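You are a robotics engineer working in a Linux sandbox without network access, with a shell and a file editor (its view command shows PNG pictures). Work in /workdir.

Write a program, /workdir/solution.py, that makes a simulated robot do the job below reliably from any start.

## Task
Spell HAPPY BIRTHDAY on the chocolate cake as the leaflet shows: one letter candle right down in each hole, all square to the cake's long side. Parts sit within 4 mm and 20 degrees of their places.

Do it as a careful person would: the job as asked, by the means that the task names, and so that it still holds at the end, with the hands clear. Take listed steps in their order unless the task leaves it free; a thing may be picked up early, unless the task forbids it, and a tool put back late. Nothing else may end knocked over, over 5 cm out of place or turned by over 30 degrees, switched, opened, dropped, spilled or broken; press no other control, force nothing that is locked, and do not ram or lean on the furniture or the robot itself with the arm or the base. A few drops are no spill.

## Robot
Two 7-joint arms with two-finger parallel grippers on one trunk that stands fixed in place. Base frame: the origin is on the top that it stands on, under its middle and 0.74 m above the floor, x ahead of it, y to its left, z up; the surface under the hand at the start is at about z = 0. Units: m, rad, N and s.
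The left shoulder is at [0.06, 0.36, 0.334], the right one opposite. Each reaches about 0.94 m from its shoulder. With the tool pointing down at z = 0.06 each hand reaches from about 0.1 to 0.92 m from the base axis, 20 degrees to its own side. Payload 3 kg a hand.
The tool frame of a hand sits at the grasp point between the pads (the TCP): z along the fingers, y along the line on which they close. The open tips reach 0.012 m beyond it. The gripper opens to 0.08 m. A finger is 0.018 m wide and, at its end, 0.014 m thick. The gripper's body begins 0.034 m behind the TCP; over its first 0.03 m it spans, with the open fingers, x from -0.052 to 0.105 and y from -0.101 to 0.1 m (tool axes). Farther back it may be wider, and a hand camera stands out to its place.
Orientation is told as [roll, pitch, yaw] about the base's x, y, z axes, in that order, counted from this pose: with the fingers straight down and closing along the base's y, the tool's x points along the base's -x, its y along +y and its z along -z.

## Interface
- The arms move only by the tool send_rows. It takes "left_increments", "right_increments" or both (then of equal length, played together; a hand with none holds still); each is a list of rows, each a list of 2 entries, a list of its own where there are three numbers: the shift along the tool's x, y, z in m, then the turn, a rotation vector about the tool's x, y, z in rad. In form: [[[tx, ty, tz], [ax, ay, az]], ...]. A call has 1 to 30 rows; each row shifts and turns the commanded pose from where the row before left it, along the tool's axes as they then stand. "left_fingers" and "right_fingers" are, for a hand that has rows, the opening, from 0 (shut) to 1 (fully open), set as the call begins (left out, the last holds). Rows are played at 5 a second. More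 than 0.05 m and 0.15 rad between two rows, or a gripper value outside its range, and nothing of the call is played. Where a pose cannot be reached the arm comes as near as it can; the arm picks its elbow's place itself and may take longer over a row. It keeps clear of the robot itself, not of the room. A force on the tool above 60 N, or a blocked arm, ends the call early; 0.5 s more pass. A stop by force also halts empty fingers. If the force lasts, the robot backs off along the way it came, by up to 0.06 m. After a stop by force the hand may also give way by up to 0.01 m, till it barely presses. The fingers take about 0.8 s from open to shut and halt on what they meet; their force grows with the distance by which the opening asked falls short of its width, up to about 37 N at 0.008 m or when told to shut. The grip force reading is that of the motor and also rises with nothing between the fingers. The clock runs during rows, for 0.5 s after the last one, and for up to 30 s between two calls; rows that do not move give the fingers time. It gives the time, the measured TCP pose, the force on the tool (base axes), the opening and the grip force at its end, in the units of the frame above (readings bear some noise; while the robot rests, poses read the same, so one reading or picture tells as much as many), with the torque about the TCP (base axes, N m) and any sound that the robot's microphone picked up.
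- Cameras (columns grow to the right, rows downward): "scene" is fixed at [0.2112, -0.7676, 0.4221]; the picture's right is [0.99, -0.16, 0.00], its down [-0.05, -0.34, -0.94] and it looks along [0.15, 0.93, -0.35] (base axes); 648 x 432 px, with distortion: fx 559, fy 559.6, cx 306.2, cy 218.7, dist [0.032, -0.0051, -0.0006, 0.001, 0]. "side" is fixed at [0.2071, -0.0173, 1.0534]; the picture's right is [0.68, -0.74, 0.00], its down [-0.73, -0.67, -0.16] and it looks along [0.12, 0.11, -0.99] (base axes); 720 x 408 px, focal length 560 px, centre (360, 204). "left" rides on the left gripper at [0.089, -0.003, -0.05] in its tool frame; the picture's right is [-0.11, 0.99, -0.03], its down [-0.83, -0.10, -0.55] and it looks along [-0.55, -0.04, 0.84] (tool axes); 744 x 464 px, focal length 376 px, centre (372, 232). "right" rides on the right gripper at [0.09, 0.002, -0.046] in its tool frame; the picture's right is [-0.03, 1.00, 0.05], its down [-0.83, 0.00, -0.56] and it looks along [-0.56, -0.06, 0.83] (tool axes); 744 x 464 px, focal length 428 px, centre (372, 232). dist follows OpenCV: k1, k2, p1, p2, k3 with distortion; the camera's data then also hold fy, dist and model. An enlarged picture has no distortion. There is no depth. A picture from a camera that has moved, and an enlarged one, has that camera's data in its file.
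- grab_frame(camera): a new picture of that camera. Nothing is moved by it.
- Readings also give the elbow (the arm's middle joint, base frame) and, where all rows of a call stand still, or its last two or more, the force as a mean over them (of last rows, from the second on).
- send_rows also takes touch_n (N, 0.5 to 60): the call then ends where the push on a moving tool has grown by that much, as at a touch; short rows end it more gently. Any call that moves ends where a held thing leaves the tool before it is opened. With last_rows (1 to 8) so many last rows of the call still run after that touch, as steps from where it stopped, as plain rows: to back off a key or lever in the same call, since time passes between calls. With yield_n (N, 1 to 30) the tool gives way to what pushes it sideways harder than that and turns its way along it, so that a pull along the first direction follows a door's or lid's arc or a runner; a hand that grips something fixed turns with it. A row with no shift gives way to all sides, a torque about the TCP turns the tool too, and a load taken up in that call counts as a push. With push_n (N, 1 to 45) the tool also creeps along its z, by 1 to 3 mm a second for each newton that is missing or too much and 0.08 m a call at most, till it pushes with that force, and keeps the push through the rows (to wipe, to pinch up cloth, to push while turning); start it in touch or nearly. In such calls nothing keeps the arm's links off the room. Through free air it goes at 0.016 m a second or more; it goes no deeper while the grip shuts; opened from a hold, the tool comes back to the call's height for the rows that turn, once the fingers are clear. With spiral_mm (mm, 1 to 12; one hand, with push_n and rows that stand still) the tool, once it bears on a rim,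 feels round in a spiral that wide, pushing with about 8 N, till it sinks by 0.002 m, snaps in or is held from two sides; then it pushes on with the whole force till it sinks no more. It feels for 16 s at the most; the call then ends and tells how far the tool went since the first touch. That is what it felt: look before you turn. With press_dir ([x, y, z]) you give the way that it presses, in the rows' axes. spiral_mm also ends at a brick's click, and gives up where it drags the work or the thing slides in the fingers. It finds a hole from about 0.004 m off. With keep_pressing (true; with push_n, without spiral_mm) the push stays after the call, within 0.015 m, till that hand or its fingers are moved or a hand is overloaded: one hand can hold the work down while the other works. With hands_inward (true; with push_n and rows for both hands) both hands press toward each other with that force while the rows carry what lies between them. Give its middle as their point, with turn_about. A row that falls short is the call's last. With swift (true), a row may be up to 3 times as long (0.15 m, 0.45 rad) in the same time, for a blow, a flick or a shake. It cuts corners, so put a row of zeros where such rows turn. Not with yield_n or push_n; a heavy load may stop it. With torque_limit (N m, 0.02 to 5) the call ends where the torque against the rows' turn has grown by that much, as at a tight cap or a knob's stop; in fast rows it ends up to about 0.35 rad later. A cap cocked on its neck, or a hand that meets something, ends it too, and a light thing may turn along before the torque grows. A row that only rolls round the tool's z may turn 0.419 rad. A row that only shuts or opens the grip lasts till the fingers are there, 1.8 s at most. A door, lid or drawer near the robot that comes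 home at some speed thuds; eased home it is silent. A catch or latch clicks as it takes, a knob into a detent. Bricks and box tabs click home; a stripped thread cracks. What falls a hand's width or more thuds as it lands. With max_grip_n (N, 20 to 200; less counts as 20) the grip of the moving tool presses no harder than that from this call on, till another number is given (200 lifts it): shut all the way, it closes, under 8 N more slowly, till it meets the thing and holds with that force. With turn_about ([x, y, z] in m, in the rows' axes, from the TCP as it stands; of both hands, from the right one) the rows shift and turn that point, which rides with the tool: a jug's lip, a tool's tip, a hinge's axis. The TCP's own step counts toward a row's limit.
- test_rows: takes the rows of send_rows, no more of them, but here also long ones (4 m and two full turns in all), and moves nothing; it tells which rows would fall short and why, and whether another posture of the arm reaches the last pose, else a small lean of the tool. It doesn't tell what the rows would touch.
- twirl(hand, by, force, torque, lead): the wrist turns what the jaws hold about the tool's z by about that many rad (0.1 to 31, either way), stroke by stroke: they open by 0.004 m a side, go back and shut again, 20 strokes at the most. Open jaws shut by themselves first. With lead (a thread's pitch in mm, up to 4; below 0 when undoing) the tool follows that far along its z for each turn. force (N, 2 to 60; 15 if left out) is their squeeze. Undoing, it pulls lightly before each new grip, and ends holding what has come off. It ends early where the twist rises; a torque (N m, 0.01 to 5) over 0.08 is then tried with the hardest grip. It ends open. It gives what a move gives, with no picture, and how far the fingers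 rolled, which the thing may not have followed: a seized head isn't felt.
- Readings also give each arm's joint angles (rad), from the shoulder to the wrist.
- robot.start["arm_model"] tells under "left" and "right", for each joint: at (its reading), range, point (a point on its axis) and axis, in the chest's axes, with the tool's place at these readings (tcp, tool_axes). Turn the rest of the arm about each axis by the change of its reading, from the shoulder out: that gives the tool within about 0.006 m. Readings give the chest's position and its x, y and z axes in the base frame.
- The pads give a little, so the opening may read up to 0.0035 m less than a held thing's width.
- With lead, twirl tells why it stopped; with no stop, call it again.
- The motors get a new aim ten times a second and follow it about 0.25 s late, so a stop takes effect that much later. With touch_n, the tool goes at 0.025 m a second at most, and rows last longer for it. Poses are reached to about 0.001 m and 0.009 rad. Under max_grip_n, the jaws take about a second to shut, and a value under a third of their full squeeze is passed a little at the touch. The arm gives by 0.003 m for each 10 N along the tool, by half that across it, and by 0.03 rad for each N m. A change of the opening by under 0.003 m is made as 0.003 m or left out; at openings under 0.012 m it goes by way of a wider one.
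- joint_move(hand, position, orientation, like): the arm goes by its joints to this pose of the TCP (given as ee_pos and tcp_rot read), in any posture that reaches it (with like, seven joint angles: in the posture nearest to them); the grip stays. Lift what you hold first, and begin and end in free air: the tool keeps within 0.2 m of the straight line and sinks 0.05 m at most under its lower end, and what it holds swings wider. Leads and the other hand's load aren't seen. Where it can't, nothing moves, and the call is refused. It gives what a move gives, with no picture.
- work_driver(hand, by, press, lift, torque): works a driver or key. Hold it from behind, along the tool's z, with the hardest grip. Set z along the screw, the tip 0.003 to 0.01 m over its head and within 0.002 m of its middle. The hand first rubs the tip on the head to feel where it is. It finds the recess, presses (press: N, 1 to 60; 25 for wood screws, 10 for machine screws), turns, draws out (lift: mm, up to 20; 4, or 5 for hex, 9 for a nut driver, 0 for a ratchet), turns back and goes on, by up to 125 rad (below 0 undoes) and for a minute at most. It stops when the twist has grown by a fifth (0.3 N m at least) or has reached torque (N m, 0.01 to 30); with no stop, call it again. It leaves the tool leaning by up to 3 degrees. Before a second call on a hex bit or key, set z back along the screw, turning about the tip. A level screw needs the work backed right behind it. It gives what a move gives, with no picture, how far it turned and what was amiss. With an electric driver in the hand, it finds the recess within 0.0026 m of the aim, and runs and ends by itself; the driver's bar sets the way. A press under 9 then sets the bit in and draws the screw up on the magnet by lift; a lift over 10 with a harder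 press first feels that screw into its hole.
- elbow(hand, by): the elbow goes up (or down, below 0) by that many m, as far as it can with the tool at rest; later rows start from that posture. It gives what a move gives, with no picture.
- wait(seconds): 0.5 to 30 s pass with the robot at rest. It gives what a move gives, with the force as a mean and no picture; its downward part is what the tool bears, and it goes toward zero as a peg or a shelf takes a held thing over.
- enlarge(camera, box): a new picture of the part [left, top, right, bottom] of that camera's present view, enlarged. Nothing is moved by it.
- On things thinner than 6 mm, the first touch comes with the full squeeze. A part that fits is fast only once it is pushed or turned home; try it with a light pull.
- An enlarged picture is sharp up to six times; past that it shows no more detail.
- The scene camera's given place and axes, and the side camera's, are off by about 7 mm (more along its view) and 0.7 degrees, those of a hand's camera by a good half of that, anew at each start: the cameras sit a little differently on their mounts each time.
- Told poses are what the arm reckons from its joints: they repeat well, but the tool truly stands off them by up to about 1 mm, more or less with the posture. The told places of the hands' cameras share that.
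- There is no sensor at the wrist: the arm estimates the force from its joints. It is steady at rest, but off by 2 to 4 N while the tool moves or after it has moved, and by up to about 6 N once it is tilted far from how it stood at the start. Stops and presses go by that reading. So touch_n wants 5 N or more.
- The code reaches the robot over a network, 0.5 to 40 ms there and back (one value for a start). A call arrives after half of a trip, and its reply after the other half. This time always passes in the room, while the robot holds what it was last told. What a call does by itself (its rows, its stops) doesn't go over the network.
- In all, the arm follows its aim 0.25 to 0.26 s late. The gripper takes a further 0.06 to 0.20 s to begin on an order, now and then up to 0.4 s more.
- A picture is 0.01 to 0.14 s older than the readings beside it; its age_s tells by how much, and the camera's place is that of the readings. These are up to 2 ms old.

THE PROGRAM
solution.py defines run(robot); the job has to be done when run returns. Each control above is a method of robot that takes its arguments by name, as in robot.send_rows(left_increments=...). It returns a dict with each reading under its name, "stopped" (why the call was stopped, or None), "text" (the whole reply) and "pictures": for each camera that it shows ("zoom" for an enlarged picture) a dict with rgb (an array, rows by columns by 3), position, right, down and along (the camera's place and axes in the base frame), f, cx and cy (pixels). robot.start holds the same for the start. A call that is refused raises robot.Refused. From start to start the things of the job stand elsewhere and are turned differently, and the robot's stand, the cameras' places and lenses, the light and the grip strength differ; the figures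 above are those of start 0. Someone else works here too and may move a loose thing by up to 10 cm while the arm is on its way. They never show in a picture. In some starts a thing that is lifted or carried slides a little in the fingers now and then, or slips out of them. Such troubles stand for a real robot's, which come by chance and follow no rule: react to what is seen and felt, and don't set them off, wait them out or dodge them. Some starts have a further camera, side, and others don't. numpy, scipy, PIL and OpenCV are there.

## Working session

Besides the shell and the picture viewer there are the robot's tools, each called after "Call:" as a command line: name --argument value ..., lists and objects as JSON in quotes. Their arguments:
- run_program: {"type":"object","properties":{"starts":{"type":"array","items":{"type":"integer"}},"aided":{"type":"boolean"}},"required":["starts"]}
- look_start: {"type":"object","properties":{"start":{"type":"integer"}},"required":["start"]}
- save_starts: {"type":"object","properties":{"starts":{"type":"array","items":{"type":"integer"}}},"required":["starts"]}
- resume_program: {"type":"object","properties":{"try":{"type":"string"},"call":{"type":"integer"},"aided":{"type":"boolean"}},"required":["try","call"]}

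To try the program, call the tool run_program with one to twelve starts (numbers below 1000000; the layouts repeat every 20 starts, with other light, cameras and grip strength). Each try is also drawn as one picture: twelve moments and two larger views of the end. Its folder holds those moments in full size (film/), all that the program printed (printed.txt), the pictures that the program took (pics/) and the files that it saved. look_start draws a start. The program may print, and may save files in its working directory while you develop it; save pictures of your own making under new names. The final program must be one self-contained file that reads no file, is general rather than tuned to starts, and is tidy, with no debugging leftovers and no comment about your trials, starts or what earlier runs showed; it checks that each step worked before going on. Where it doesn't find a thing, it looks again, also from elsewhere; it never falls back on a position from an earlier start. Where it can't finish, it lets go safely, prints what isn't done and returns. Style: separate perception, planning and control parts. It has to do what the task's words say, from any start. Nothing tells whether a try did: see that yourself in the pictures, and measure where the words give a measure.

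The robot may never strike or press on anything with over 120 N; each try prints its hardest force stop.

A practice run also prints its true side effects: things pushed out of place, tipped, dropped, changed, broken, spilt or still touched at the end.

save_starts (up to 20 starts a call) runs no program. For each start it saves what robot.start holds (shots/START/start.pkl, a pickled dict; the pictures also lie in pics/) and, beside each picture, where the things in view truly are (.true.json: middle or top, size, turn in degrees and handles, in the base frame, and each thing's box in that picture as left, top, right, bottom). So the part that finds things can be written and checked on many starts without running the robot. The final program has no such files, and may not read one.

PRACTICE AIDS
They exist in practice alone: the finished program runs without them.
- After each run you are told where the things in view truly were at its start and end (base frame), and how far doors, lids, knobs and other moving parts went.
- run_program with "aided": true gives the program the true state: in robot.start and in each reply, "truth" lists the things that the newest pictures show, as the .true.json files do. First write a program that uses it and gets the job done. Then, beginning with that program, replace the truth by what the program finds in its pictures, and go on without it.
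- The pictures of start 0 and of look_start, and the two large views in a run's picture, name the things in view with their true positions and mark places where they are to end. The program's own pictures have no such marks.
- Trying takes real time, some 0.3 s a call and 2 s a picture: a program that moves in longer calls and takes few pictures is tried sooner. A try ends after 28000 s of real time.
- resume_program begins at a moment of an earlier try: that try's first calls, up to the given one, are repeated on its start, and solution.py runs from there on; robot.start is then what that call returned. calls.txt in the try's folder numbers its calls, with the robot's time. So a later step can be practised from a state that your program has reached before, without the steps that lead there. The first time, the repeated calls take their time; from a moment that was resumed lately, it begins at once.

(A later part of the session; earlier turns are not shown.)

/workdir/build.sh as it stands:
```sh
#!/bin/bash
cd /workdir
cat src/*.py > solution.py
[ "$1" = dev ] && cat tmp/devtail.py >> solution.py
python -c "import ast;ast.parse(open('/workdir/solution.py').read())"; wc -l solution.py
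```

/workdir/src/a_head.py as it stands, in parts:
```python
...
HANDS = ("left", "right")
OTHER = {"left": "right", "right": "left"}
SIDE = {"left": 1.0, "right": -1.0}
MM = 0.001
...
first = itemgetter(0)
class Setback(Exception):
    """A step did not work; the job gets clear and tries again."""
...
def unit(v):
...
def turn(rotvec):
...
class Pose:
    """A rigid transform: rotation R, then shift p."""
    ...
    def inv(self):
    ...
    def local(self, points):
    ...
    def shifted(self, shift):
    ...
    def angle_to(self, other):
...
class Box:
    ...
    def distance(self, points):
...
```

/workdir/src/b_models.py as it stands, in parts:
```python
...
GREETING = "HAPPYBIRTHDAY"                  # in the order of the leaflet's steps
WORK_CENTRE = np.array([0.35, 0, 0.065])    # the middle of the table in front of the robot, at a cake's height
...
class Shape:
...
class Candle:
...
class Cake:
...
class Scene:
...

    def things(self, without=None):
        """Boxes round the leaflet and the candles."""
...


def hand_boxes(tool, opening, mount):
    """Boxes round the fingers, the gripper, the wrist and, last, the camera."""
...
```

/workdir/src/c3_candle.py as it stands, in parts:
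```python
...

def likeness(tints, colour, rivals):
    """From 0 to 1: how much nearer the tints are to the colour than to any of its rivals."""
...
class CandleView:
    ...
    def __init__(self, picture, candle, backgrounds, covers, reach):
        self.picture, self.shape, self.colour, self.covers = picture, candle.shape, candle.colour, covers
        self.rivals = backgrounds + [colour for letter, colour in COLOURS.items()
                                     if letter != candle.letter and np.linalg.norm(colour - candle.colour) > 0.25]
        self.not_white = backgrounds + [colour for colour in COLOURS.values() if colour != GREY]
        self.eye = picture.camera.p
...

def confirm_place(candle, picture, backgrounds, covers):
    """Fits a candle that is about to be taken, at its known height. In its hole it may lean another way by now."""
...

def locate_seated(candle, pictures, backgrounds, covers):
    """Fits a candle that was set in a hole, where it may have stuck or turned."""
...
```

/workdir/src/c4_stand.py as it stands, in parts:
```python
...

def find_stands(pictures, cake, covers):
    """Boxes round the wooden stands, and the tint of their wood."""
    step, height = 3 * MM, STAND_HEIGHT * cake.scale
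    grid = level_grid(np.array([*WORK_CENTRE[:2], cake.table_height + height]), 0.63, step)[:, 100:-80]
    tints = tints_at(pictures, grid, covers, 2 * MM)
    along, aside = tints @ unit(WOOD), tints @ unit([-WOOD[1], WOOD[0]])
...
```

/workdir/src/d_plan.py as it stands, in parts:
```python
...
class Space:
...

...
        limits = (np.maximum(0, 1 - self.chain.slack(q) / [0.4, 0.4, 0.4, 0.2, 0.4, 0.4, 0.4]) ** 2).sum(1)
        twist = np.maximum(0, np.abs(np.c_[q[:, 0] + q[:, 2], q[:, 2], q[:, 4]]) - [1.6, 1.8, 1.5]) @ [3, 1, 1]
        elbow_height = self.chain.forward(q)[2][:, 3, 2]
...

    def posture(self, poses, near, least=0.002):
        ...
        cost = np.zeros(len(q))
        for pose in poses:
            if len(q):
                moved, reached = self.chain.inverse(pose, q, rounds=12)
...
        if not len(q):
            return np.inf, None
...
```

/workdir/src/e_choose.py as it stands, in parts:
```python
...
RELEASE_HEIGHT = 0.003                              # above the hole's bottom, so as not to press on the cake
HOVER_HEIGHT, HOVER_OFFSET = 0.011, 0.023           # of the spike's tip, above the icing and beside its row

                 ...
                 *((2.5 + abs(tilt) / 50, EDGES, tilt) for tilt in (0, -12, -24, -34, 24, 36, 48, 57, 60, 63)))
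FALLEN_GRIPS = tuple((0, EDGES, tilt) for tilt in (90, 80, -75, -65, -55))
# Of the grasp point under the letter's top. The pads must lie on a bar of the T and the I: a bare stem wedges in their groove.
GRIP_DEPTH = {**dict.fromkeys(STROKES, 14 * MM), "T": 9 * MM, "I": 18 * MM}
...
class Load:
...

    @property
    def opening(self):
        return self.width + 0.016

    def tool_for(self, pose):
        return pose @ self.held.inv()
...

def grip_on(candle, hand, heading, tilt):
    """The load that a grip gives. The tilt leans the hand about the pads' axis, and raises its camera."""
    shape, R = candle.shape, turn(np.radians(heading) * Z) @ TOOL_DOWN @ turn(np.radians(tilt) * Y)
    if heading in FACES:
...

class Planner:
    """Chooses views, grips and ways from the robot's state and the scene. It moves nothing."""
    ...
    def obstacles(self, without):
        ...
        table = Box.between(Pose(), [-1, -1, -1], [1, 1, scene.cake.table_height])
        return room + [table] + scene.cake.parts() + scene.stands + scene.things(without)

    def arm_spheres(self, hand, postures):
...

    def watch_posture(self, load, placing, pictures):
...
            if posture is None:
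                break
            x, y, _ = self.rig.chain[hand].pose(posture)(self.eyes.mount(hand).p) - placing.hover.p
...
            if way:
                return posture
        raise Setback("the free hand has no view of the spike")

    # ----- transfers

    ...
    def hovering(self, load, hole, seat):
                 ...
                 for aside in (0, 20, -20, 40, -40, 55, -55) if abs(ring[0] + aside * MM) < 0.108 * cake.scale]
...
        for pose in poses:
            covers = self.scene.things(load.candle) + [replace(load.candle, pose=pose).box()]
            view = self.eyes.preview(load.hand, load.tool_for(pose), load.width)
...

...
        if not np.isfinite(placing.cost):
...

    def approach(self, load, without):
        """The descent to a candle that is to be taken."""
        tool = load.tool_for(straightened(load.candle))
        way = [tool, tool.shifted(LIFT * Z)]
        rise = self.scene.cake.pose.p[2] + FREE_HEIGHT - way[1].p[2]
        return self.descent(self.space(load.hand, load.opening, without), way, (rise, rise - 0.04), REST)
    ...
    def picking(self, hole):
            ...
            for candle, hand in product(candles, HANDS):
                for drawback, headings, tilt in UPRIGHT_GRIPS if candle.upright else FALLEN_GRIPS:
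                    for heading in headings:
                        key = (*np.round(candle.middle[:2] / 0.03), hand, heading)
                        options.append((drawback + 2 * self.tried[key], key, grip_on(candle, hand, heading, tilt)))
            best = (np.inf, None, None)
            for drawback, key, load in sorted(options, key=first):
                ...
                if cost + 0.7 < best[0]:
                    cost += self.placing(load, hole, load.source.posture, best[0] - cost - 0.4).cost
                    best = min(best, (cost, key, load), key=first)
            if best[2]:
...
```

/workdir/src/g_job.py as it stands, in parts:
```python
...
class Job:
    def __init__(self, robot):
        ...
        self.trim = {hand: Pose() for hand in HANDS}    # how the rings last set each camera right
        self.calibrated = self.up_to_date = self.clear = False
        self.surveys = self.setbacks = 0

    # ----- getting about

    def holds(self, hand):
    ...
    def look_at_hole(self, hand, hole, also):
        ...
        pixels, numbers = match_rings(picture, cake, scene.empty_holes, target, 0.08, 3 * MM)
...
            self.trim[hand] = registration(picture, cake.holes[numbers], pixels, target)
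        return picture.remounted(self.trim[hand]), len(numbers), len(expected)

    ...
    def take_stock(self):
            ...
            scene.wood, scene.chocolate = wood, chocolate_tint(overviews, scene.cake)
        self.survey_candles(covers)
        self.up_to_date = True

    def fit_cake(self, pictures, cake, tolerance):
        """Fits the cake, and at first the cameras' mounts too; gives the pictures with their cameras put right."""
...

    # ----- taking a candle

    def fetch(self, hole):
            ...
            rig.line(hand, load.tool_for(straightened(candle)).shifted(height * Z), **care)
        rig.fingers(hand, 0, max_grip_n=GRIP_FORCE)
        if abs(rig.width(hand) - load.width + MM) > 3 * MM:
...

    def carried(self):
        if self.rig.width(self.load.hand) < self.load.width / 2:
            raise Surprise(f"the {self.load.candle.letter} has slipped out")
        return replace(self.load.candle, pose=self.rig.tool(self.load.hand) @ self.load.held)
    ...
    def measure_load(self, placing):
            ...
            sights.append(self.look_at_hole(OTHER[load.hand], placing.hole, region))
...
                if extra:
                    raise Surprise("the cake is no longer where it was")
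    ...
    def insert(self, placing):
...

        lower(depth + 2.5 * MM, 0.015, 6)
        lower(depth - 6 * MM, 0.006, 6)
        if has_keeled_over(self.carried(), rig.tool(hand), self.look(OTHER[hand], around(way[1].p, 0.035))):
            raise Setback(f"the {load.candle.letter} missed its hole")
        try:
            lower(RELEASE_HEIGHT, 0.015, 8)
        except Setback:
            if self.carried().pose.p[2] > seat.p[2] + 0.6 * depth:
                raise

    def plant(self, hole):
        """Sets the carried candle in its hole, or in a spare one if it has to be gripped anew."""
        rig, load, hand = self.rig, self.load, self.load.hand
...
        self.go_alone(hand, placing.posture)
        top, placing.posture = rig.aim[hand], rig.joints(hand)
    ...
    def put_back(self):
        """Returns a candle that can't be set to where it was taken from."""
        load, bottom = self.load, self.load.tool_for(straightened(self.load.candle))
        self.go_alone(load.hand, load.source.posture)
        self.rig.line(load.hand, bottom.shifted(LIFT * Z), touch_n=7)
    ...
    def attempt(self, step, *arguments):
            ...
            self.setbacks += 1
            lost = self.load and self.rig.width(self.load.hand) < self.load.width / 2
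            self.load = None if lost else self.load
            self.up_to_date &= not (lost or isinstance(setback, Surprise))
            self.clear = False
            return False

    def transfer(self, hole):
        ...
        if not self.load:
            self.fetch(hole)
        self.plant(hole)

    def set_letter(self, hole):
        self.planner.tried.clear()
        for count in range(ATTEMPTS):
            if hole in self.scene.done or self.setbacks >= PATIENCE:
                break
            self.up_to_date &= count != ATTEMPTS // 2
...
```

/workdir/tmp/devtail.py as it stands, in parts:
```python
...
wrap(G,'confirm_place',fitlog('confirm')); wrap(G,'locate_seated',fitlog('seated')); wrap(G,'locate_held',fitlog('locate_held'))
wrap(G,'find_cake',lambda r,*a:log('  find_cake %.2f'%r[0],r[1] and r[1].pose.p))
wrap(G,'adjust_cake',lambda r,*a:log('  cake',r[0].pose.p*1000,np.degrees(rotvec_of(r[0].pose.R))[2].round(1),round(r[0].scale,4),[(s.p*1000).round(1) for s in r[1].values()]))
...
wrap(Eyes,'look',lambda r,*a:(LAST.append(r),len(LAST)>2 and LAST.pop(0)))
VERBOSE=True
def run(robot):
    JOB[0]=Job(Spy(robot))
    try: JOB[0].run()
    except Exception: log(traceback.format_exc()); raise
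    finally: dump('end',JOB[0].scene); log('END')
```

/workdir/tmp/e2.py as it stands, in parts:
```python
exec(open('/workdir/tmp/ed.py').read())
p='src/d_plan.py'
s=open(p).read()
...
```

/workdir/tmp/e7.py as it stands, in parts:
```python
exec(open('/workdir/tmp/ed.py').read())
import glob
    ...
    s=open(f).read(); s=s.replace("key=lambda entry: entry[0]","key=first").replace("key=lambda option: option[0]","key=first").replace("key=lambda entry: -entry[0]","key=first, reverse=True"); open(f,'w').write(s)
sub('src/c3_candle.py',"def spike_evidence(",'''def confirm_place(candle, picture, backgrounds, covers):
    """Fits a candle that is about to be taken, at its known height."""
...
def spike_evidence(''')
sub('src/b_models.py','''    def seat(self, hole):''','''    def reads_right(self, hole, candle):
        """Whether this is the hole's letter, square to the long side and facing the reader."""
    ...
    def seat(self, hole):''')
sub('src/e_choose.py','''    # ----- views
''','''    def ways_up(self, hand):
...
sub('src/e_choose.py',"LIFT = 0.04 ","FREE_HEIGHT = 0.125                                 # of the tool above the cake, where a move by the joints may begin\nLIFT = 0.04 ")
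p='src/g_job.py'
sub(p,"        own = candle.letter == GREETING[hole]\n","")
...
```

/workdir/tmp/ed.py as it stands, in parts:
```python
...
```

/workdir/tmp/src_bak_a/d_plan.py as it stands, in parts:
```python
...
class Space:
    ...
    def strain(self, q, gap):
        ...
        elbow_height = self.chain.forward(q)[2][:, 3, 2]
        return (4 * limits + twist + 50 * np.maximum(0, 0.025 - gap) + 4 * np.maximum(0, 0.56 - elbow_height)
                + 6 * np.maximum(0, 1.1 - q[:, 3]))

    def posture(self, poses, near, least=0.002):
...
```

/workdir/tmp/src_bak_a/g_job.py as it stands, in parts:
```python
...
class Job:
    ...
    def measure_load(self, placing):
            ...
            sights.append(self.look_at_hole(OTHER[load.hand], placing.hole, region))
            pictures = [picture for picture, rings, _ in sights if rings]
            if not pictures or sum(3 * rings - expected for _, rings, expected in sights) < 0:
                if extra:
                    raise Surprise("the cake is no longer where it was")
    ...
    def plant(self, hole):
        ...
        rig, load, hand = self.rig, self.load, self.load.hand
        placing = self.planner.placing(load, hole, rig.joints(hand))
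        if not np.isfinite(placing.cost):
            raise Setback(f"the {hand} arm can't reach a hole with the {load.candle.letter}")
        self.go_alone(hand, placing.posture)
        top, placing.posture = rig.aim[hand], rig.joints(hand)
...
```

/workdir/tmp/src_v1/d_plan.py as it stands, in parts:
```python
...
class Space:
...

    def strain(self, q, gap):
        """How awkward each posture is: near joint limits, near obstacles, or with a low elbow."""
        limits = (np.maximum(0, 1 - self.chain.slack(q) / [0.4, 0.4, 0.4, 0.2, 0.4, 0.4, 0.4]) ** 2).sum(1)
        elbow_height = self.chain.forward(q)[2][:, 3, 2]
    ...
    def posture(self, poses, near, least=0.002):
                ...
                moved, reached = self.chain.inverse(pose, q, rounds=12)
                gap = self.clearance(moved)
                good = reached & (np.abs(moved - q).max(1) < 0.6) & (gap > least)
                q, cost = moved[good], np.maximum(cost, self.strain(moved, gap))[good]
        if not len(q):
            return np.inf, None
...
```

```bash
cd /workdir && cp -r src tmp/src_bak_a && cat > tmp/e1.py <<'EOF'
exec(open('/workdir/tmp/ed.py').read())
J='src/g_job.py'; E='src/e_choose.py'; P='src/d_plan.py'
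sub(J,"""        self.trim[hand] = registration(picture, cake.holes[numbers], pixels, target)
""","""        if len(numbers):
            self.trim[hand] = registration(picture, cake.holes[numbers], pixels, target)
""")
sub(J,"""            pictures = [picture for picture, rings, _ in sights if rings]
            if not pictures or sum(3 * rings - expected for _, rings, expected in sights) < 0:
""","""            pictures = [picture for picture, rings, _ in sights if rings or picture.hand == load.hand]
            if sum(3 * rings - expected for _, rings, expected in sights) <= 0:
""")
between(E,"    def watch_posture(","    # ----- transfers",'''    def watch_posture(self, load, placing, pictures):
        """The best of those views to which the free arm has a clear way."""
        hand = OTHER[load.hand]
        for _ in range(4):
            posture = self.watching(load, placing, pictures)[1]
            if posture is None:
                break
            x, y, _ = self.rig.chain[hand].pose(posture)(self.eyes.mount(hand).p) - placing.hover.p
            way = self.route(hand, posture, load)
            self.tried[hand, round(np.degrees(np.arctan2(y, x))) % 360 // 36] += 1 if way else 10
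            if way:
                return posture
        raise Setback("the free hand has no view of the spike")

''')
sub(E,"""        for pose in poses:
            covers = self.scene.things(load.candle)""","""        poses = np.roll(poses, -self.tried["hovering"])
        for pose in poses:
            covers = self.scene.things(load.candle)""")
sub(J,"""        placing = self.planner.placing(load, hole, rig.joints(hand))
        if not np.isfinite(placing.cost):
            raise Setback(f"the {hand} arm can't reach a hole with the {load.candle.letter}")
""","""        placing = self.planner.planting(load, hole)
""")
sub(E,"""    def approach(self, load, without):""",'''    def planting(self, load, hole):
        """The placing for the next attempt with a candle that is in the hand."""
        placing = self.placing(load, hole, self.rig.joints(load.hand))
        if not np.isfinite(placing.cost):
            raise Setback(f"the {load.hand} arm can't reach a hole with the {load.candle.letter}")
        self.tried["hovering"] += 1
        return placing

    def approach(self, load, without):''')
sub(P,'''    def strain(self, q, gap):
        """How awkward each posture is: near joint limits or obstacles, with a low or straight elbow, or twisted."""
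''','''    def strain(self, q, gaps):
        """How awkward each posture is: near joint limits, things or the robot itself, with a low or straight elbow, or twisted."""
        tight = 50 * np.maximum(0, 0.025 - gaps.min(0)) + 120 * np.maximum(0, 0.02 - gaps[len(self.boxes):].min(0))
''')
sub(P,"""        return (4 * limits + twist + 50 * np.maximum(0, 0.025 - gap) + 4 * np.maximum(0, 0.56 - elbow_height)
                + 6 * np.maximum(0, 1.1 - q[:, 3]))
""","""        return tight + 4 * limits + twist + 4 * np.maximum(0, 0.56 - elbow_height) + 6 * np.maximum(0, 1.1 - q[:, 3])
""")
sub(P,"""                gap = self.clearance(moved)
                good = reached & (np.abs(moved - q).max(1) < 0.6) & (gap > least)
                q, cost = moved[good], np.maximum(cost, self.strain(moved, gap))[good]
""","""                gaps = self.gaps(moved)
                good = reached & (np.abs(moved - q).max(1) < 0.6) & (gaps.min(0) > least)
                q, cost = moved[good], np.maximum(cost, self.strain(moved, gaps))[good]
""")
EOF
python tmp/e1.py && ./build.sh dev && timeout 570 python tmp/v1.py 2 6 16 18 0 4 7 8 10 12
```

```text
2017 solution.py
 2(13) 33 Hl:3 Al:3 Pr:3 Pl12:5 Yl12:3 Br12:5 Ir:5 RlE12:7>10 Rl:3 Tl:3 Hr12:5 Dl:3 Ar12:3 Yr:6 61s
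 6(13) 33 Hr12:2 Al:2 Pl:2 Pr12:2 Yl12:2 Br:2 Ir:2 Rl12:4 Tr:2 Hr:2 Dr:2 Ar:3 Yr:2 34s
16(13) 33 Hr:3 Al:2 Pl12:2 Pr:3 Yl12:2 Br:3 Ir24:3 Rl:4 Tl:2 Hl:3 Dr:3 Ar:3 Yr:3 46s
18(13) 33 Hr:3 Al:3 Pr12:2 Pr12:3 Yl12:3 BrE12:4 Ir:3 Rl:3 Tl:3 Hr12:5 Dr:3 Ar:3 Yr24b:5 56s
 0(13) 33 Hl:2 Al:2 Pl:2 Pr:3 Yl12:2 Br:3 Il:3 Rl:2 Tl:2 Hr12:5 Dl:2 Ar:3 Yr:3 40s
 4(13) 33 Hr:2 Al:3 Pl:3 Pr12:3 Yl:2 Br12:3 Ir:3 Rl:4 Tl:3 Hr12:4 Dr:3 Al:3 Yr:3 43s
 7(13) 33 Hr:2 Al:2 Pr:2 Pr:3 Yl:2 Br36b:6 Ir:3 Rl:3 Tl:2 Hl12:5 Dr:2 Ar:2 Yl36b:4 47s
 8(13) 33 Hl12:3 Al12:3 Pr12:3 Pl12:4 Yl:3 Br:3 Ir:4 Rl24b:7 Tr:3 Hr12:3 Dl:3 Al:4 Yl:3 49s
10(13) 33 Hr:2 Ar:2 Pr:3 Pr12:3 Yl12:3 Br12:5 Ir:2 Rl:3 Tr:2 Hr:3 Dr:3 Ar12:3 Yrb:5 42s
12(13) 33 HlE34:3 Al:3 Pl:3 Pr:3 Yr:4 Br24b:7 Ir:4 Rl:5 Tr:3 Hl:3 Dl:2 Ar:3 Yr12b:5 48s
```

```bash
cd /workdir && grep -h "  cake " runs/026_*/log.txt | awk '{for(i=1;i<=NF;i++) if($i ~ /^(0\.[89]|1\.[01])[0-9]{2,3}$/) print $i}' | sort -n | uniq | sed -n '1p;$p'; cat > tmp/e2.py <<'EOF'
exec(open('/workdir/tmp/ed.py').read())
J='src/g_job.py'; E='src/e_choose.py'; P='src/d_plan.py'; M='src/b_models.py'; C='src/c3_candle.py'
between(M,"    def things(self, without=None):","def hand_boxes",'''    def things(self, without=None, wick=4 * MM):
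        """Boxes round the leaflet and the candles."""
        candles = [candle for candle in [*self.off_cake, *self.on_cake.values()] if candle is not without]
        return [self.leaflet] * bool(self.leaflet) + [candle.box(MM, wick) for candle in candles]

    def ground(self, points):
        """The points right under these on the table, a stand or the cake."""
        heights = np.full(np.shape(points)[:-1], self.cake.table_height)
        for box, top in [(stand, stand.pose(stand.half)) for stand in self.stands] + [(self.cake.box(), self.cake.pose.p)]:
            heights = np.where((np.abs(box.pose.local(points)) < box.half)[..., :2].all(-1), top[2], heights)
        return points * (X + Y) + heights[..., None] * Z


''')
sub(E,'''def grip_on(candle, hand, heading, tilt):
    """The load that a grip gives. The tilt leans the hand about the pads' axis, and raises its camera."""
''','''def grip_on_spike(candle, hand, sign=1):
    """The load that a lying candle gives when it is taken from above by its spike, its letter away from the camera."""
    shape, down = candle.shape, -unit(candle.pose.R[2] * [1, 1, 0])
    point = 12 * MM * Z - (13 * MM - shape.half_thickness) * down
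    return Load(hand, candle, Pose(point, np.c_[-Z*sign, sign*np.cross(Z, down), down]).inv(), 2 * SPIKE_RADIUS * shape.scale)


def grip_on(candle, hand, heading, tilt):
    """The load that a grip gives. The tilt leans the hand about the pads' axis, and raises its camera."""
''')
sub(E,"""        return room + [table] + scene.cake.parts() + scene.stands + scene.things(without)
""","""        skimming = without and not without.upright      # down at a lying candle, the gripper's body just clears the standing ones
        return room + [table] + scene.cake.parts() + scene.stands + scene.things(without, -4 * MM if skimming else 4 * MM)
""")
sub(E,"""        way = [tool, tool.shifted(LIFT * Z)]
""","""        way = [tool.shifted(1.5 * MM * Z * (not load.candle.upright)), tool.shifted(LIFT * Z)]
""")
EOF
python tmp/e2.py; cat > tmp/f1.py <<'EOF'
exec(open('/workdir/tmp/v1.py').read().split('def plan')[0])
def case(a):
    i,seed=a; rng=np.random.default_rng(seed*100+i)
    rig=Rig(FakeRobot(i)); eyes=Eyes(rig); sc=truescene(i); P=Planner(rig,eyes,sc); rig.reading=dict(rig.reading)
    for h in HANDS: rig.reading[h+'_joint angles']=REST
    hole=rng.integers(13)
    for k in range(hole+1):
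        cs=[c for c in sc.off_cake if c.letter==GREETING[k]]; c=cs[rng.integers(len(cs))]; sc.remove(c)
        if k<hole: c.pose=sc.cake.seat(k); sc.on_cake[k]=c; sc.done.add(k)
    t=rng.choice([0,0,rng.random(),rng.random()])
    while True:
        m=sc.ground(c.pose.p*(1-t)+t*sc.cake.holes[hole]+rng.normal(0,0.025,3))+c.shape.half_thickness*Z
        R=turn(rng.random()*6.28*Z)@turn(np.pi/2*X)@turn(np.pi*rng.integers(2)*Z); pose=Pose(m-R@c.shape.middle,R)
        pts=pose(np.vstack([np.outer(np.arange(0,62,4),MM*Z),c.shape.rim[::10]]))
        if all(b.distance(pts).min()>0.003 for b in sc.things()+sc.stands+sc.cake.parts()): break
    c.pose=pose; sc.off_cake.append(c)
    return P,c,hole,int(round((m[2]-sc.cake.table_height)/0.033))
def ev(a):
    P,c,hole,lev=case(a)
    f=lambda L:min(P.approach(l,c).cost for l in L)
    A=f([grip_on_spike(c,h) for h in HANDS])
    if np.isfinite(A): return lev,A,0,0
    return lev,A,f([grip_on_spike(c,h,-1) for h in HANDS]),f([grip_on(c,h,hd,t) for h in HANDS for _,hs,t in FALLEN_GRIPS for hd in hs])
if __name__=='__main__':
    from multiprocessing import Pool
    with Pool(2) as p: R=np.array(p.map(ev,list(product(range(20),range(15)))))
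    ok=np.isfinite(R[:,1:])
    for lev in range(3):
        m=R[:,0]==lev; print(lev,m.sum(),'a',ok[m,0].mean(),'a+b',ok[m][:,:2].any(1).mean(),'a+e',ok[m][:,[0,2]].any(1).mean(),'all',ok[m].any(1).mean())
EOF
time python tmp/f1.py
```

```text
0.925
1.0493
0 47 a 0.10638297872340426 a+b 0.2127659574468085 a+e 0.2553191489361702 all 0.3404255319148936
1 198 a 0.6363636363636364 a+b 0.6868686868686869 a+e 0.8787878787878788 all 0.8888888888888888
2 55 a 0.0 a+b 0.0 a+e 0.34545454545454546 all 0.34545454545454546
real	0m36.314s
user	1m11.208s
sys	0m0.640s
```

```bash
cd /workdir && python - <<'EOF'
exec(open('/workdir/tmp/ed.py').read())
E='src/e_choose.py'
sub(E,"tool.shifted(1.5 * MM * Z * (not","tool.shifted(2.1 * MM * Z * (not")
sub(E,"for tilt in (90, 80, -75, -65, -55))","for tilt in (90, -90, 105, -75, 120, -60, 135, -45))")
EOF
time python tmp/f1.py
```

```text
0 47 a 0.1276595744680851 a+b 0.2127659574468085 a+e 0.40425531914893614 all 0.44680851063829785
1 198 a 0.6414141414141414 a+b 0.6868686868686869 a+e 0.9191919191919192 all 0.9292929292929293
2 55 a 0.38181818181818183 a+b 0.38181818181818183 a+e 0.5818181818181818 all 0.5818181818181818
real	0m45.618s
user	1m27.083s
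sys	0m0.735s
```

```bash
cd /workdir && python - <<'EOF'
exec(open('/workdir/tmp/ed.py').read())
E='src/e_choose.py'
sub(E,"return self.width + 0.016","return self.width + (0.016 if self.candle.upright else 0.01)")
EOF
cat > tmp/f2.py <<'EOF'
exec(open('/workdir/tmp/f1.py').read().split('def ev')[0])
n=0
for a in product(range(20),range(8)):
    P,c,hole,lev=case(a)
    if lev!=2: continue
    L=[grip_on_spike(c,h) for h in HANDS]
    if np.isfinite(min(P.approach(l,c).cost for l in L)): continue
    l=L[0]; sp=P.space(l.hand,l.opening,c); T=l.tool_for(c.pose).shifted(2.1*MM*Z)
    g=np.array([b.distance(T(sp.tool_balls[:,:3]))-sp.tool_balls[:,3] for b in sp.boxes]); k=np.unravel_index(g.argmin(),g.shape)
    print(a,hole,'gap %.1f'%(g.min()*1000),'box',(sp.boxes[k[0]].half*1000).round(),'ball',(sp.tool_balls[k[1]]*1000).round())
EOF
python tmp/f2.py; python tmp/f1.py
```

```text
(0, 7) 3 gap -3.3 box [14.  6. 15.] ball [  0.  21. -18.  13.]
(2, 0) 10 gap -8.5 box [14.  6. 15.] ball [  0.  21. -18.  13.]
(2, 6) 2 gap -14.2 box [14.  6. 15.] ball [  0. -21. -18.  13.]
(3, 3) 5 gap -0.7 box [148.  10.   3.] ball [ 0. 14.  3.  9.]
(4, 0) 9 gap -14.2 box [14.  6. 15.] ball [  0.  21. -18.  13.]
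(4, 5) 11 gap -14.2 box [14.  6. 15.] ball [  0. -21. -18.  13.]
(5, 6) 2 gap -2.5 box [13.  5. 14.] ball [  0.  21. -18.  13.]
(6, 4) 10 gap -0.2 box [10. 88.  3.] ball [  0. -14.   3.   9.]
(7, 3) 12 gap -15.3 box [14.  6. 16.] ball [  0.  21. -18.  13.]
(9, 5) 12 gap -0.3 box [14.  6. 16.] ball [  0.  21. -18.  13.]
(9, 6) 11 gap -14.2 box [10.  6. 16.] ball [  0.  21. -18.  13.]
(10, 0) 10 gap -9.8 box [14.  6. 15.] ball [  0.  21. -18.  13.]
(10, 1) 7 gap -0.8 box [10.  6. 15.] ball [  0.  21. -18.  13.]
(11, 1) 6 gap -9.8 box [13.  5. 14.] ball [  0. -14.   3.   9.]
(11, 3) 4 gap 0.1 box [10. 84.  3.] ball [ 0. 14.  3.  9.]
(14, 4) 12 gap -7.9 box [14.  6. 15.] ball [  0. -21. -18.  13.]
(14, 6) 9 gap -10.9 box [14.  6. 15.] ball [  0.  21. -18.  13.]
(15, 1) 8 gap 1.5 box [14.  6. 16.] ball [  0. -21. -18.  13.]
(15, 4) 4 gap -11.3 box [14.  6. 16.] ball [  0.  21. -18.  13.]
(17, 2) 9 gap -9.6 box [14.  6. 16.] ball [  0. -21. -18.  13.]
0 47 a 0.14893617021276595 a+b 0.23404255319148937 a+e 0.40425531914893614 all 0.44680851063829785
1 198 a 0.6515151515151515 a+b 0.702020202020202 a+e 0.9242424242424242 all 0.9292929292929293
2 55 a 0.4 a+b 0.4 a+e 0.6181818181818182 all 0.6181818181818182
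```

```bash
cd /workdir && cat > src/c5_fallen.py <<'EOF'
# ======================================================================================
# Perception: a fallen candle
# ======================================================================================

def find_patches(pictures, scene, letter):
    """Where something of the letter's colour lies on the table, a stand or the cake; the likeliest places first."""
    grid, colour = scene.ground(table_grid()), scene.colours[letter]
    tints = tints_at(pictures, grid + 7 * MM * Z, scene.things() + scene.supports(), MM)
    like = mean_seen(likeness(tints, colour, rivals_of(letter, colour, scene.backgrounds)))
    return [grid[row, column] for row, column in peaks(blurred(like, 3) - blurred(like, 10), 0.08, 21)[:3]]


def locate_fallen(candle, pictures, backgrounds, covers):
    """Fits a candle whose letter lies about the origin of its pose: on a face or on an edge, level or propped up."""
    shape, poses = candle.shape, []
    for roll, heading in product(range(0, 360, 90), range(0, 360, 15)):
        R = turn(np.radians(heading) * Z) @ turn(np.pi / 2 * X) @ turn(np.radians(roll) * Z)
        poses.append(Pose(candle.pose.p + (shape.half_width if roll % 180 else shape.half_thickness) * Z - R @ shape.middle, R))
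    views = [CandleView(picture, replace(candle, pose=poses[0]), backgrounds, covers, 14 * MM) for picture in pictures]

    def merit(fit):
        return fit.support + np.mean(fit.spike_support) / 2

    level = max((refine_candle(views, pose, pose, level_spread(pose, 0.01), spike_weight=1)
                 for _, pose in search_candle(views, poses, shift_grid((12 * MM, 12 * MM, 0), MM))[:10]), key=merit)
    propped = refine_candle(views, level.pose, level.pose, np.repeat([0.01, 0.3], 3), spike_weight=1)
    return propped if merit(propped) > merit(level) + 0.15 else level


EOF
cat > tmp/e3.py <<'EOF'
exec(open('/workdir/tmp/ed.py').read())
J='src/g_job.py'; E='src/e_choose.py'; P='src/d_plan.py'; M='src/b_models.py'; C='src/c3_candle.py'; S='src/c4_stand.py'
sub(S,'''def find_stands(pictures, cake, covers):
    """Boxes round the wooden stands, and the tint of their wood."""
    step, height = 3 * MM, STAND_HEIGHT * cake.scale
    grid = level_grid(np.array([*WORK_CENTRE[:2], cake.table_height + height]), 0.63, step)[:, 100:-80]
''','''def table_grid(step=3 * MM):
    """Points at height zero all over the part of the table that the arms reach."""
    return level_grid(WORK_CENTRE * (X + Y), 0.63, step)[:, round(0.3 / step):-round(0.24 / step)]


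def find_stands(pictures, cake, covers):
    """Boxes round the wooden stands, and the tint of their wood."""
    step, height = 3 * MM, STAND_HEIGHT * cake.scale
    grid = table_grid(step) + (cake.table_height + height) * Z
''')
sub(C,'''        self.rivals = backgrounds + [colour for letter, colour in COLOURS.items()
                                     if letter != candle.letter and np.linalg.norm(colour - candle.colour) > 0.25]
''','''        self.rivals = rivals_of(candle.letter, candle.colour, backgrounds)
''')
sub(C,'''def likeness(''','''def rivals_of(letter, colour, backgrounds):
    return backgrounds + [rival for other, rival in COLOURS.items()
                          if other != letter and np.linalg.norm(np.subtract(rival, colour)) > 0.25]


def likeness(''')
between(C,"def confirm_place(","def locate_seated",'''def level_spread(pose, lean):
    """The spread for a candle that keeps its height, and may lean by this much about its axes."""
    vertical = np.abs(pose.R[2]) > 0.7
    return np.r_[np.where(vertical, 0.0003, 0.005), np.where(vertical, 0.1, lean)]


def confirm_place(candle, picture, backgrounds, covers):
    """Fits a candle that is about to be taken, at its known height. In its hole it may lean another way by now."""
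    leans, play = ((0, -0.1, 0.1), [0.04, 0.02, 0.02]) if candle.upright else ((0,), 0.003)
    fits = [relocate(candle, [picture], backgrounds, covers, (12 * MM, 12 * MM, 0), [lean * X], level_spread(candle.pose, play))
            for lean in leans]
    return max(fits, key=lambda fit: fit.support - 0.3 * fit.pose.angle_to(candle.pose))


''')
sub(M,'''    def ground(self, points):''','''    def supports(self):
        """Boxes round the stands and the cake."""
        return self.stands + self.cake.parts()

    def ground(self, points):''')
sub(E,"room + [table] + scene.cake.parts() + scene.stands + ","room + [table] + scene.supports() + ")
between(E,"FALLEN_GRIPS =","# Of the grasp",'''FALLEN_GRIPS = tuple((4 + abs(abs(tilt) - 90) / 30, EDGES, tilt) for tilt in (90, -90, 105, -75, 120, -60, 135, -45))
''')
between(E,"def grip_on_spike","def grip_on(","")
sub(E,'''class Planner:''','''def grip_on_spike(candle, hand):
    """The load that a lying candle gives when it is taken from above by its spike, its letter away from the camera."""
    shape, down = candle.shape, -unit(candle.pose.R[2] * [1, 1, 0])
    point = 12 * MM * Z - (13 * MM - shape.half_thickness) * down
    return Load(hand, candle, Pose(point, np.c_[-Z, np.cross(Z, down), down]).inv(), 2 * SPIKE_RADIUS * shape.scale)


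def grips_on(candle, hand):
    """(drawback, heading, load) for each way in which the hand could take the candle."""
    grips = [(drawback, heading, grip_on(candle, hand, heading, tilt))
             for drawback, headings, tilt in (UPRIGHT_GRIPS if candle.upright else FALLEN_GRIPS) for heading in headings]
    return grips if candle.upright else [(0, None, grip_on_spike(candle, hand))] + grips


class Planner:''')
sub(E,'''    def tool_for(self, pose):''','''    @property
    def by_spike(self):
        return self.width < 2 * self.candle.shape.half_thickness

    def tool_for(self, pose):''')
sub(E,'''                for drawback, headings, tilt in UPRIGHT_GRIPS if candle.upright else FALLEN_GRIPS:
                    for heading in headings:
                        key = (*np.round(candle.middle[:2] / 0.03), hand, heading)
                        options.append((drawback + 2 * self.tried[key], key, grip_on(candle, hand, heading, tilt)))
''','''                for drawback, heading, load in grips_on(candle, hand):
                    key = (*np.round(candle.middle[:2] / 0.03), hand, heading)
                    options.append((drawback + 2 * self.tried[key], key, load))
''')
sub(E,'''                    cost += self.placing(load, hole, load.source.posture, best[0] - cost - 0.4).cost
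''','''                    if load.candle.upright:
                        cost += self.placing(load, hole, load.source.posture, best[0] - cost - 0.4).cost
''')
s=open(E).read().rstrip('\n')
open(E,'w').write(s+'''

    # ----- fallen candles

    def laying(self, load):
        """The load with a roomy place on a stand as its source, where a lying candle can be taken by its spike."""
        scene, foot, options = self.scene, Pose(self.scene.ground(load.candle.middle)), []
        for stand, shift, heading in product(scene.stands, shift_grid((0.05, 0.05, 0), 0.05), range(0, 360, 45)):
            place = Pose(stand.pose(shift + stand.half * Z), turn(np.radians(heading) * Z))
            laid = replace(load.candle, pose=place @ foot.inv() @ load.candle.pose)
            options.append((min(box.distance([laid.pose.p, laid.middle]).min() for box in scene.things()), laid))
        for room, laid in sorted(options, key=first, reverse=True):
            source = self.approach(replace(load, candle=laid), laid)
            if room > 0.03 and source.cost < 5 and (laid.upright or self.approach(grip_on_spike(laid, load.hand), laid).cost < 3):
                return replace(load, candle=laid, source=source)
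        raise Setback(f"there is no room to lay the {load.candle.letter} down")

    def handover(self, load, hole):
        """How a candle that is held by its spike gets into the other hand: the postures of giver and taker, and the new load."""
        taker, stood = OTHER[load.hand], replace(load.candle, pose=Pose(self.scene.ground(load.candle.middle)))
        along, across = unit([0, SIDE[taker], 1]), unit([0, SIDE[taker], -1])
        tool = Pose(MEETING_POINT, np.c_[-along, np.cross(along, across), across])
        offering = self.space(load.hand, load.width).posture([tool], REST)[1]
        best = (np.inf,)
        for drawback, heading, taken in grips_on(stood, taker):
            if offering is not None and heading in FACES:
                space, meeting = self.space(taker, other_postures=offering), taken.tool_for(tool @ load.held)
                cost, waiting = space.posture([meeting.shifted(0.06 * along)], REST)
                if drawback + cost < best[0] and space.hand_clearance(meeting) > -space.ARM_MARGIN - 5 * MM:
                    best = min(best, (drawback + cost + self.placing(taken, hole, waiting).cost, offering, waiting, taken), key=first)
        if not np.isfinite(best[0]):
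            raise Setback(f"the {taker} hand can't take the {stood.letter} over")
        return best[1:]


''')
sub(E,'''HOVER_HEIGHT, HOVER_OFFSET''','''MEETING_POINT = (0.32, 0, 0.33)                     # where one hand passes a candle to the other
HOVER_HEIGHT, HOVER_OFFSET''')
sub(J,'''        self.survey_candles(covers)
''','''        self.survey_candles(covers)
        for letter in self.missing_letters():
            self.survey_fallen(letter, overviews)
''')
sub(J,'''    # ----- taking a candle
''','''    def survey_fallen(self, letter, overviews):
        scene = self.scene
        for place in find_patches(overviews, scene, letter):
            candle = Candle(Shape(letter, scene.cake.scale), Pose(place), np.array(scene.colours[letter]))
            fit = locate_fallen(candle, self.look_around(around(place, 0.06)), scene.backgrounds, scene.things() + scene.supports())
            if fit.support > 0.5:
                scene.off_cake.append(replace(candle, pose=fit.pose))
                return

    # ----- taking a candle
''')
between(J,"        rig.fingers(hand, 0, max_grip_n=GRIP_FORCE)","    def carried",'''        self.close_on(load)
        scene.remove(candle)
        rig.line(hand, rig.aim[hand].shifted(LIFT * Z), speed=0.025)
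        rig.line(hand, top)

    def close_on(self, load):
        self.rig.fingers(load.hand, 0, max_grip_n=GRIP_FORCE)
        if abs(self.rig.width(load.hand) - load.width + MM) > min(3 * MM, load.width / 2):
            self.rig.fingers(load.hand, load.opening)
            raise Setback(f"the fingers didn't close on the {load.candle.letter}")
        self.load = load

    def hand_over(self, hole):
        """Passes a candle that is held by its spike to the other hand, which takes it by its faces."""
        rig, giver = self.rig, self.load.hand
        offering, waiting, taken = self.planner.handover(self.load, hole)
        self.go_alone(giver, offering)
        self.travel(taken.hand, waiting)
        rig.fingers(taken.hand, taken.opening)
        back = rig.aim[taken.hand]
        try:
            rig.line(taken.hand, taken.tool_for(self.carried().pose), touch_n=9)
            self.close_on(taken)
            rig.fingers(giver, IDLE_OPENING)
        finally:
            rig.line(taken.hand, back, speed=0.04)

''')
sub(J,'''        """Returns a candle that can't be set to where it was taken from."""
        load, bottom = self.load, self.load.tool_for(straightened(self.load.candle))
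''','''        """Returns a candle that can't be set to where it stood; one that had fallen goes to a free place on a stand."""
        load = self.load if self.load.source and self.load.candle.upright else self.planner.laying(self.load)
        bottom = load.tool_for(straightened(load.candle))
''')
sub(J,'''            self.fetch(hole)
        self.plant(hole)
''','''            self.fetch(hole)
        if self.load.by_spike:
            self.hand_over(hole)
        if self.load.candle.upright:
            self.plant(hole)
        else:
            self.put_back()
''')
T='tmp/devtail.py'
sub(T,"wrap(G,'find_cake'","""wrap(G,'locate_fallen',fitlog('fallen')); wrap(G,'find_patches',lambda r,*a:(log('  patches',a[2],r),dump('patches',a)))
wrap(Planner,'handover',lambda r,*a:log('HANDOVER',r[0],r[1],r[2].held.R[2],r[2].held.R[0])); wrap(Planner,'laying',lambda r,*a:log('LAY',r.candle.middle,r.source.cost))
wrap(G,'find_cake'""")
EOF
python tmp/e3.py && ./build.sh dev && cat > tmp/f3.py <<'EOF'
exec(open('/workdir/tmp/ld.py').read()); srcall()
ov=D('026_start106/d0276_find')[0]; a=D('026_start106/d0297_read'); sc=D('026_start106/d0297_setb')[0]
t=time.time(); ps=find_patches(ov,sc,'I'); print(ps,time.time()-t)
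pics=[p for p in a[1].values() if p.shows(ps[0])]; print(len(pics))
c=Candle(Shape('I',sc.cake.scale),Pose(ps[0]),np.array(sc.colours['I'])); cov=sc.things()+sc.supports()
f=locate_fallen(c,pics,sc.backgrounds,cov); print(f.support,f.spike_support,f.pose(c.shape.length/2*Z),f.pose.R,time.time()-t)
mont([overlay(p,c,f.pose,cov,size=330,reach=0.055,spike=True) for p in pics],3)
EOF
python tmp/f3.py; cat > tmp/f4.py <<'EOF'
exec(open('/workdir/tmp/f1.py').read().split('def ev')[0])
def ev(a):
    P,c,hole,lev=case(a); t=time.time(); out=f'{a} {GREETING[hole]} lev{lev}'
    try:
        ld=P.picking(hole)
        if ld.candle is not c: return out+' twin'
        P.scene.remove(c)
        if not ld.by_spike: ld=grip_on_spike(P.laying(ld).candle,ld.hand); out+=' laid'
        r=P.handover(ld,hole); pl=P.placing(r[2],hole,r[1]); out+=f' {ld.hand} -> {pl.hole==hole} {pl.cost:.1f}'
    except Setback as e: out+=' !! '+str(e)
    return out+' %.0fs'%(time.time()-t)
from multiprocessing import Pool
with Pool(2) as p: print('; '.join(p.map(ev,list(product(range(20),range(3))))))
EOF
time python tmp/f4.py
```

```text
2161 solution.py
[array([ 0.395 , -0.465 ,  0.0214])] 2.320195436477661
3
0.8285682500943565 [np.float64(0.8293786754608196), np.float64(0.8793289902339164), np.float64(0.8848459555821281)] [ 0.409  -0.4737  0.0268] [[-0.4034 -0.0054 -0.915 ]
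 [-0.915   0.0028  0.4034]
 [ 0.0004  1.     -0.0061]] 4.461127281188965
(0, 0) A lev1 left -> True 1.7 5s; (0, 1) H lev1 left -> True 1.7 6s; (0, 2) H lev1 twin; (1, 0) I lev1 right -> True 1.9 5s; (1, 1) Y lev1 laid left -> True 1.4 5s; (1, 2) P lev1 laid left -> True 1.7 8s; (2, 0) D lev2 laid left -> True 2.1 4s; (2, 1) B lev0 laid right -> True 1.8 6s; (2, 2) P lev1 laid left -> True 1.8 5s; (3, 0) D lev1 left -> True 1.2 2s; (3, 1) R lev1 left -> True 1.6 5s; (3, 2) Y lev1 laid left -> True 1.6 6s; (4, 0) H lev2 !! no H was found within reach 0s; (4, 1) H lev1 right -> True 1.8 6s; (4, 2) H lev1 laid left -> True 1.4 5s; (5, 0) T lev1 left -> True 2.8 8s; (5, 1) P lev1 right -> True 2.2 5s; (5, 2) R lev0 right -> True 1.9 2s; (6, 0) B lev1 right -> True 2.0 3s; (6, 1) R lev1 laid right -> True 1.9 5s; (6, 2) I lev2 left -> True 1.5 4s; (7, 0) Y lev1 left -> True 1.4 4s; (7, 1) A lev1 left -> True 1.7 4s; (7, 2) A lev1 laid left -> True 1.7 5s; (8, 0) H lev1 laid left -> True 1.9 12s; (8, 1) H lev1 left -> True 2.2 5s; (8, 2) A lev1 left -> True 1.8 5s; (9, 0) B lev2 left -> True 1.6 3s; (9, 1) R lev0 !! no R was found within reach 0s; (9, 2) H lev1 laid right -> True 1.7 8s; (10, 0) D lev2 laid left -> True 1.7 6s; (10, 1) R lev2 laid left -> True 1.5 5s; (10, 2) P lev1 laid left -> True 2.0 8s; (11, 0) A lev1 left -> True 1.8 7s; (11, 1) I lev2 !! no I was found within reach 0s; (11, 2) P lev1 left -> True 1.9 4s; (12, 0) R lev0 !! no R was found within reach 0s; (12, 1) P lev1 twin; (12, 2) H lev1 laid right -> True 1.6 5s; (13, 0) A lev1 left -> True 1.8 4s; (13, 1) P lev0 left -> True 1.4 1s; (13, 2) P lev0 twin; (14, 0) A lev1 left -> True 1.7 8s; (14, 1) P lev2 left -> True 1.8 4s; (14, 2) H lev1 laid right -> True 1.5 5s; (15, 0) Y lev1 right -> True 2.3 5s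; (15, 1) T lev2 !! no T was found within reach 0s; (15, 2) A lev1 !! no A was found within reach 0s; (16, 0) R lev1 left -> True 2.2 6s; (16, 1) P lev1 right -> True 1.9 2s; (16, 2) Y lev1 right -> True 2.4 3s; (17, 0) H lev1 laid left -> True 1.6 5s; (17, 1) A lev1 left -> True 1.9 9s; (17, 2) H lev2 laid left -> True 1.7 7s; (18, 0) A lev1 right -> True 2.5 5s; (18, 1) B lev1 !! no B was found within reach 0s; (18, 2) R lev1 left -> True 1.8 3s; (19, 0) R lev0 !! no R was found within reach 0s; (19, 1) B lev0 laid left -> True 1.7 8s; (19, 2) A lev1 laid right -> True 2.0 3s
real	2m18.358s
user	4m21.139s
sys	0m1.725s
```

View /workdir/tmp/m.png

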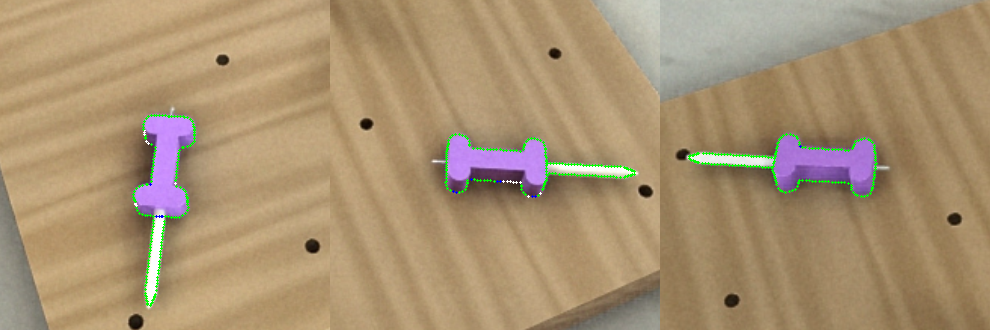

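```bash
cd /workdir && cat > tmp/e4.py <<'EOF'
exec(open('/workdir/tmp/ed.py').read())
J='src/g_job.py'; T='tmp/devtail.py'
between(J,"        lower(depth + 2.5 * MM, 0.015, 6)","    def plant(",'''        try:
            lower(depth + 2.5 * MM, 0.015, 6)
            lower(depth - 6 * MM, 0.006, 6)
            if has_keeled_over(self.carried(), rig.tool(hand), self.look(OTHER[hand], around(way[1].p, 0.035))):
                raise Setback(f"the {load.candle.letter} missed its hole")
            lower(RELEASE_HEIGHT, 0.015, 8)
        except Setback:     # a candle that is well down, or has slipped right over its hole, is left to the inspection
            if not self.has_lost_load() and self.carried().pose.p[2] > seat.p[2] + 0.6 * depth:
                raise

''')
sub(J,'''    def carried(self):
        if self.rig.width(self.load.hand) < self.load.width / 2:
''','''    def has_lost_load(self):
        return bool(self.load) and self.rig.width(self.load.hand) < self.load.width / 3

    def carried(self):
        if self.has_lost_load():
''')
sub(J,'''            lost = self.load and self.rig.width(self.load.hand) < self.load.width / 2
            self.load = None if lost else self.load
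            self.up_to_date &= not (lost or isinstance(setback, Surprise))
            self.clear = False
''','''            self.clear = False
            self.up_to_date &= not (self.has_lost_load() or isinstance(setback, Surprise))
            if self.has_lost_load():
                self.load = None
''')
sub(T,"VERBOSE=True\n",'''VERBOSE=True
DROPS={k:'cake' if k in(2,6) else 'stand' for k in (0,1,2,4,5,6,7,8,10)}
def _drop(r,j,hole):
    where=DROPS.pop(hole,None)
    if where:
        h=j.load.hand
        if where=='cake': j.go_alone(h,j.planner.planting(j.load,hole).posture)
        else: j.rig.line(h,j.rig.aim[h].shifted(0.006*Y))
        j.robot=j.rig.robot; j.rig.fingers(h,0.03); j.rig.fingers(h,0); j.carried()
wrap(Job,'fetch',_drop)
''')
EOF
python tmp/e4.py && ./build.sh dev
```

```text
2173 solution.py
```

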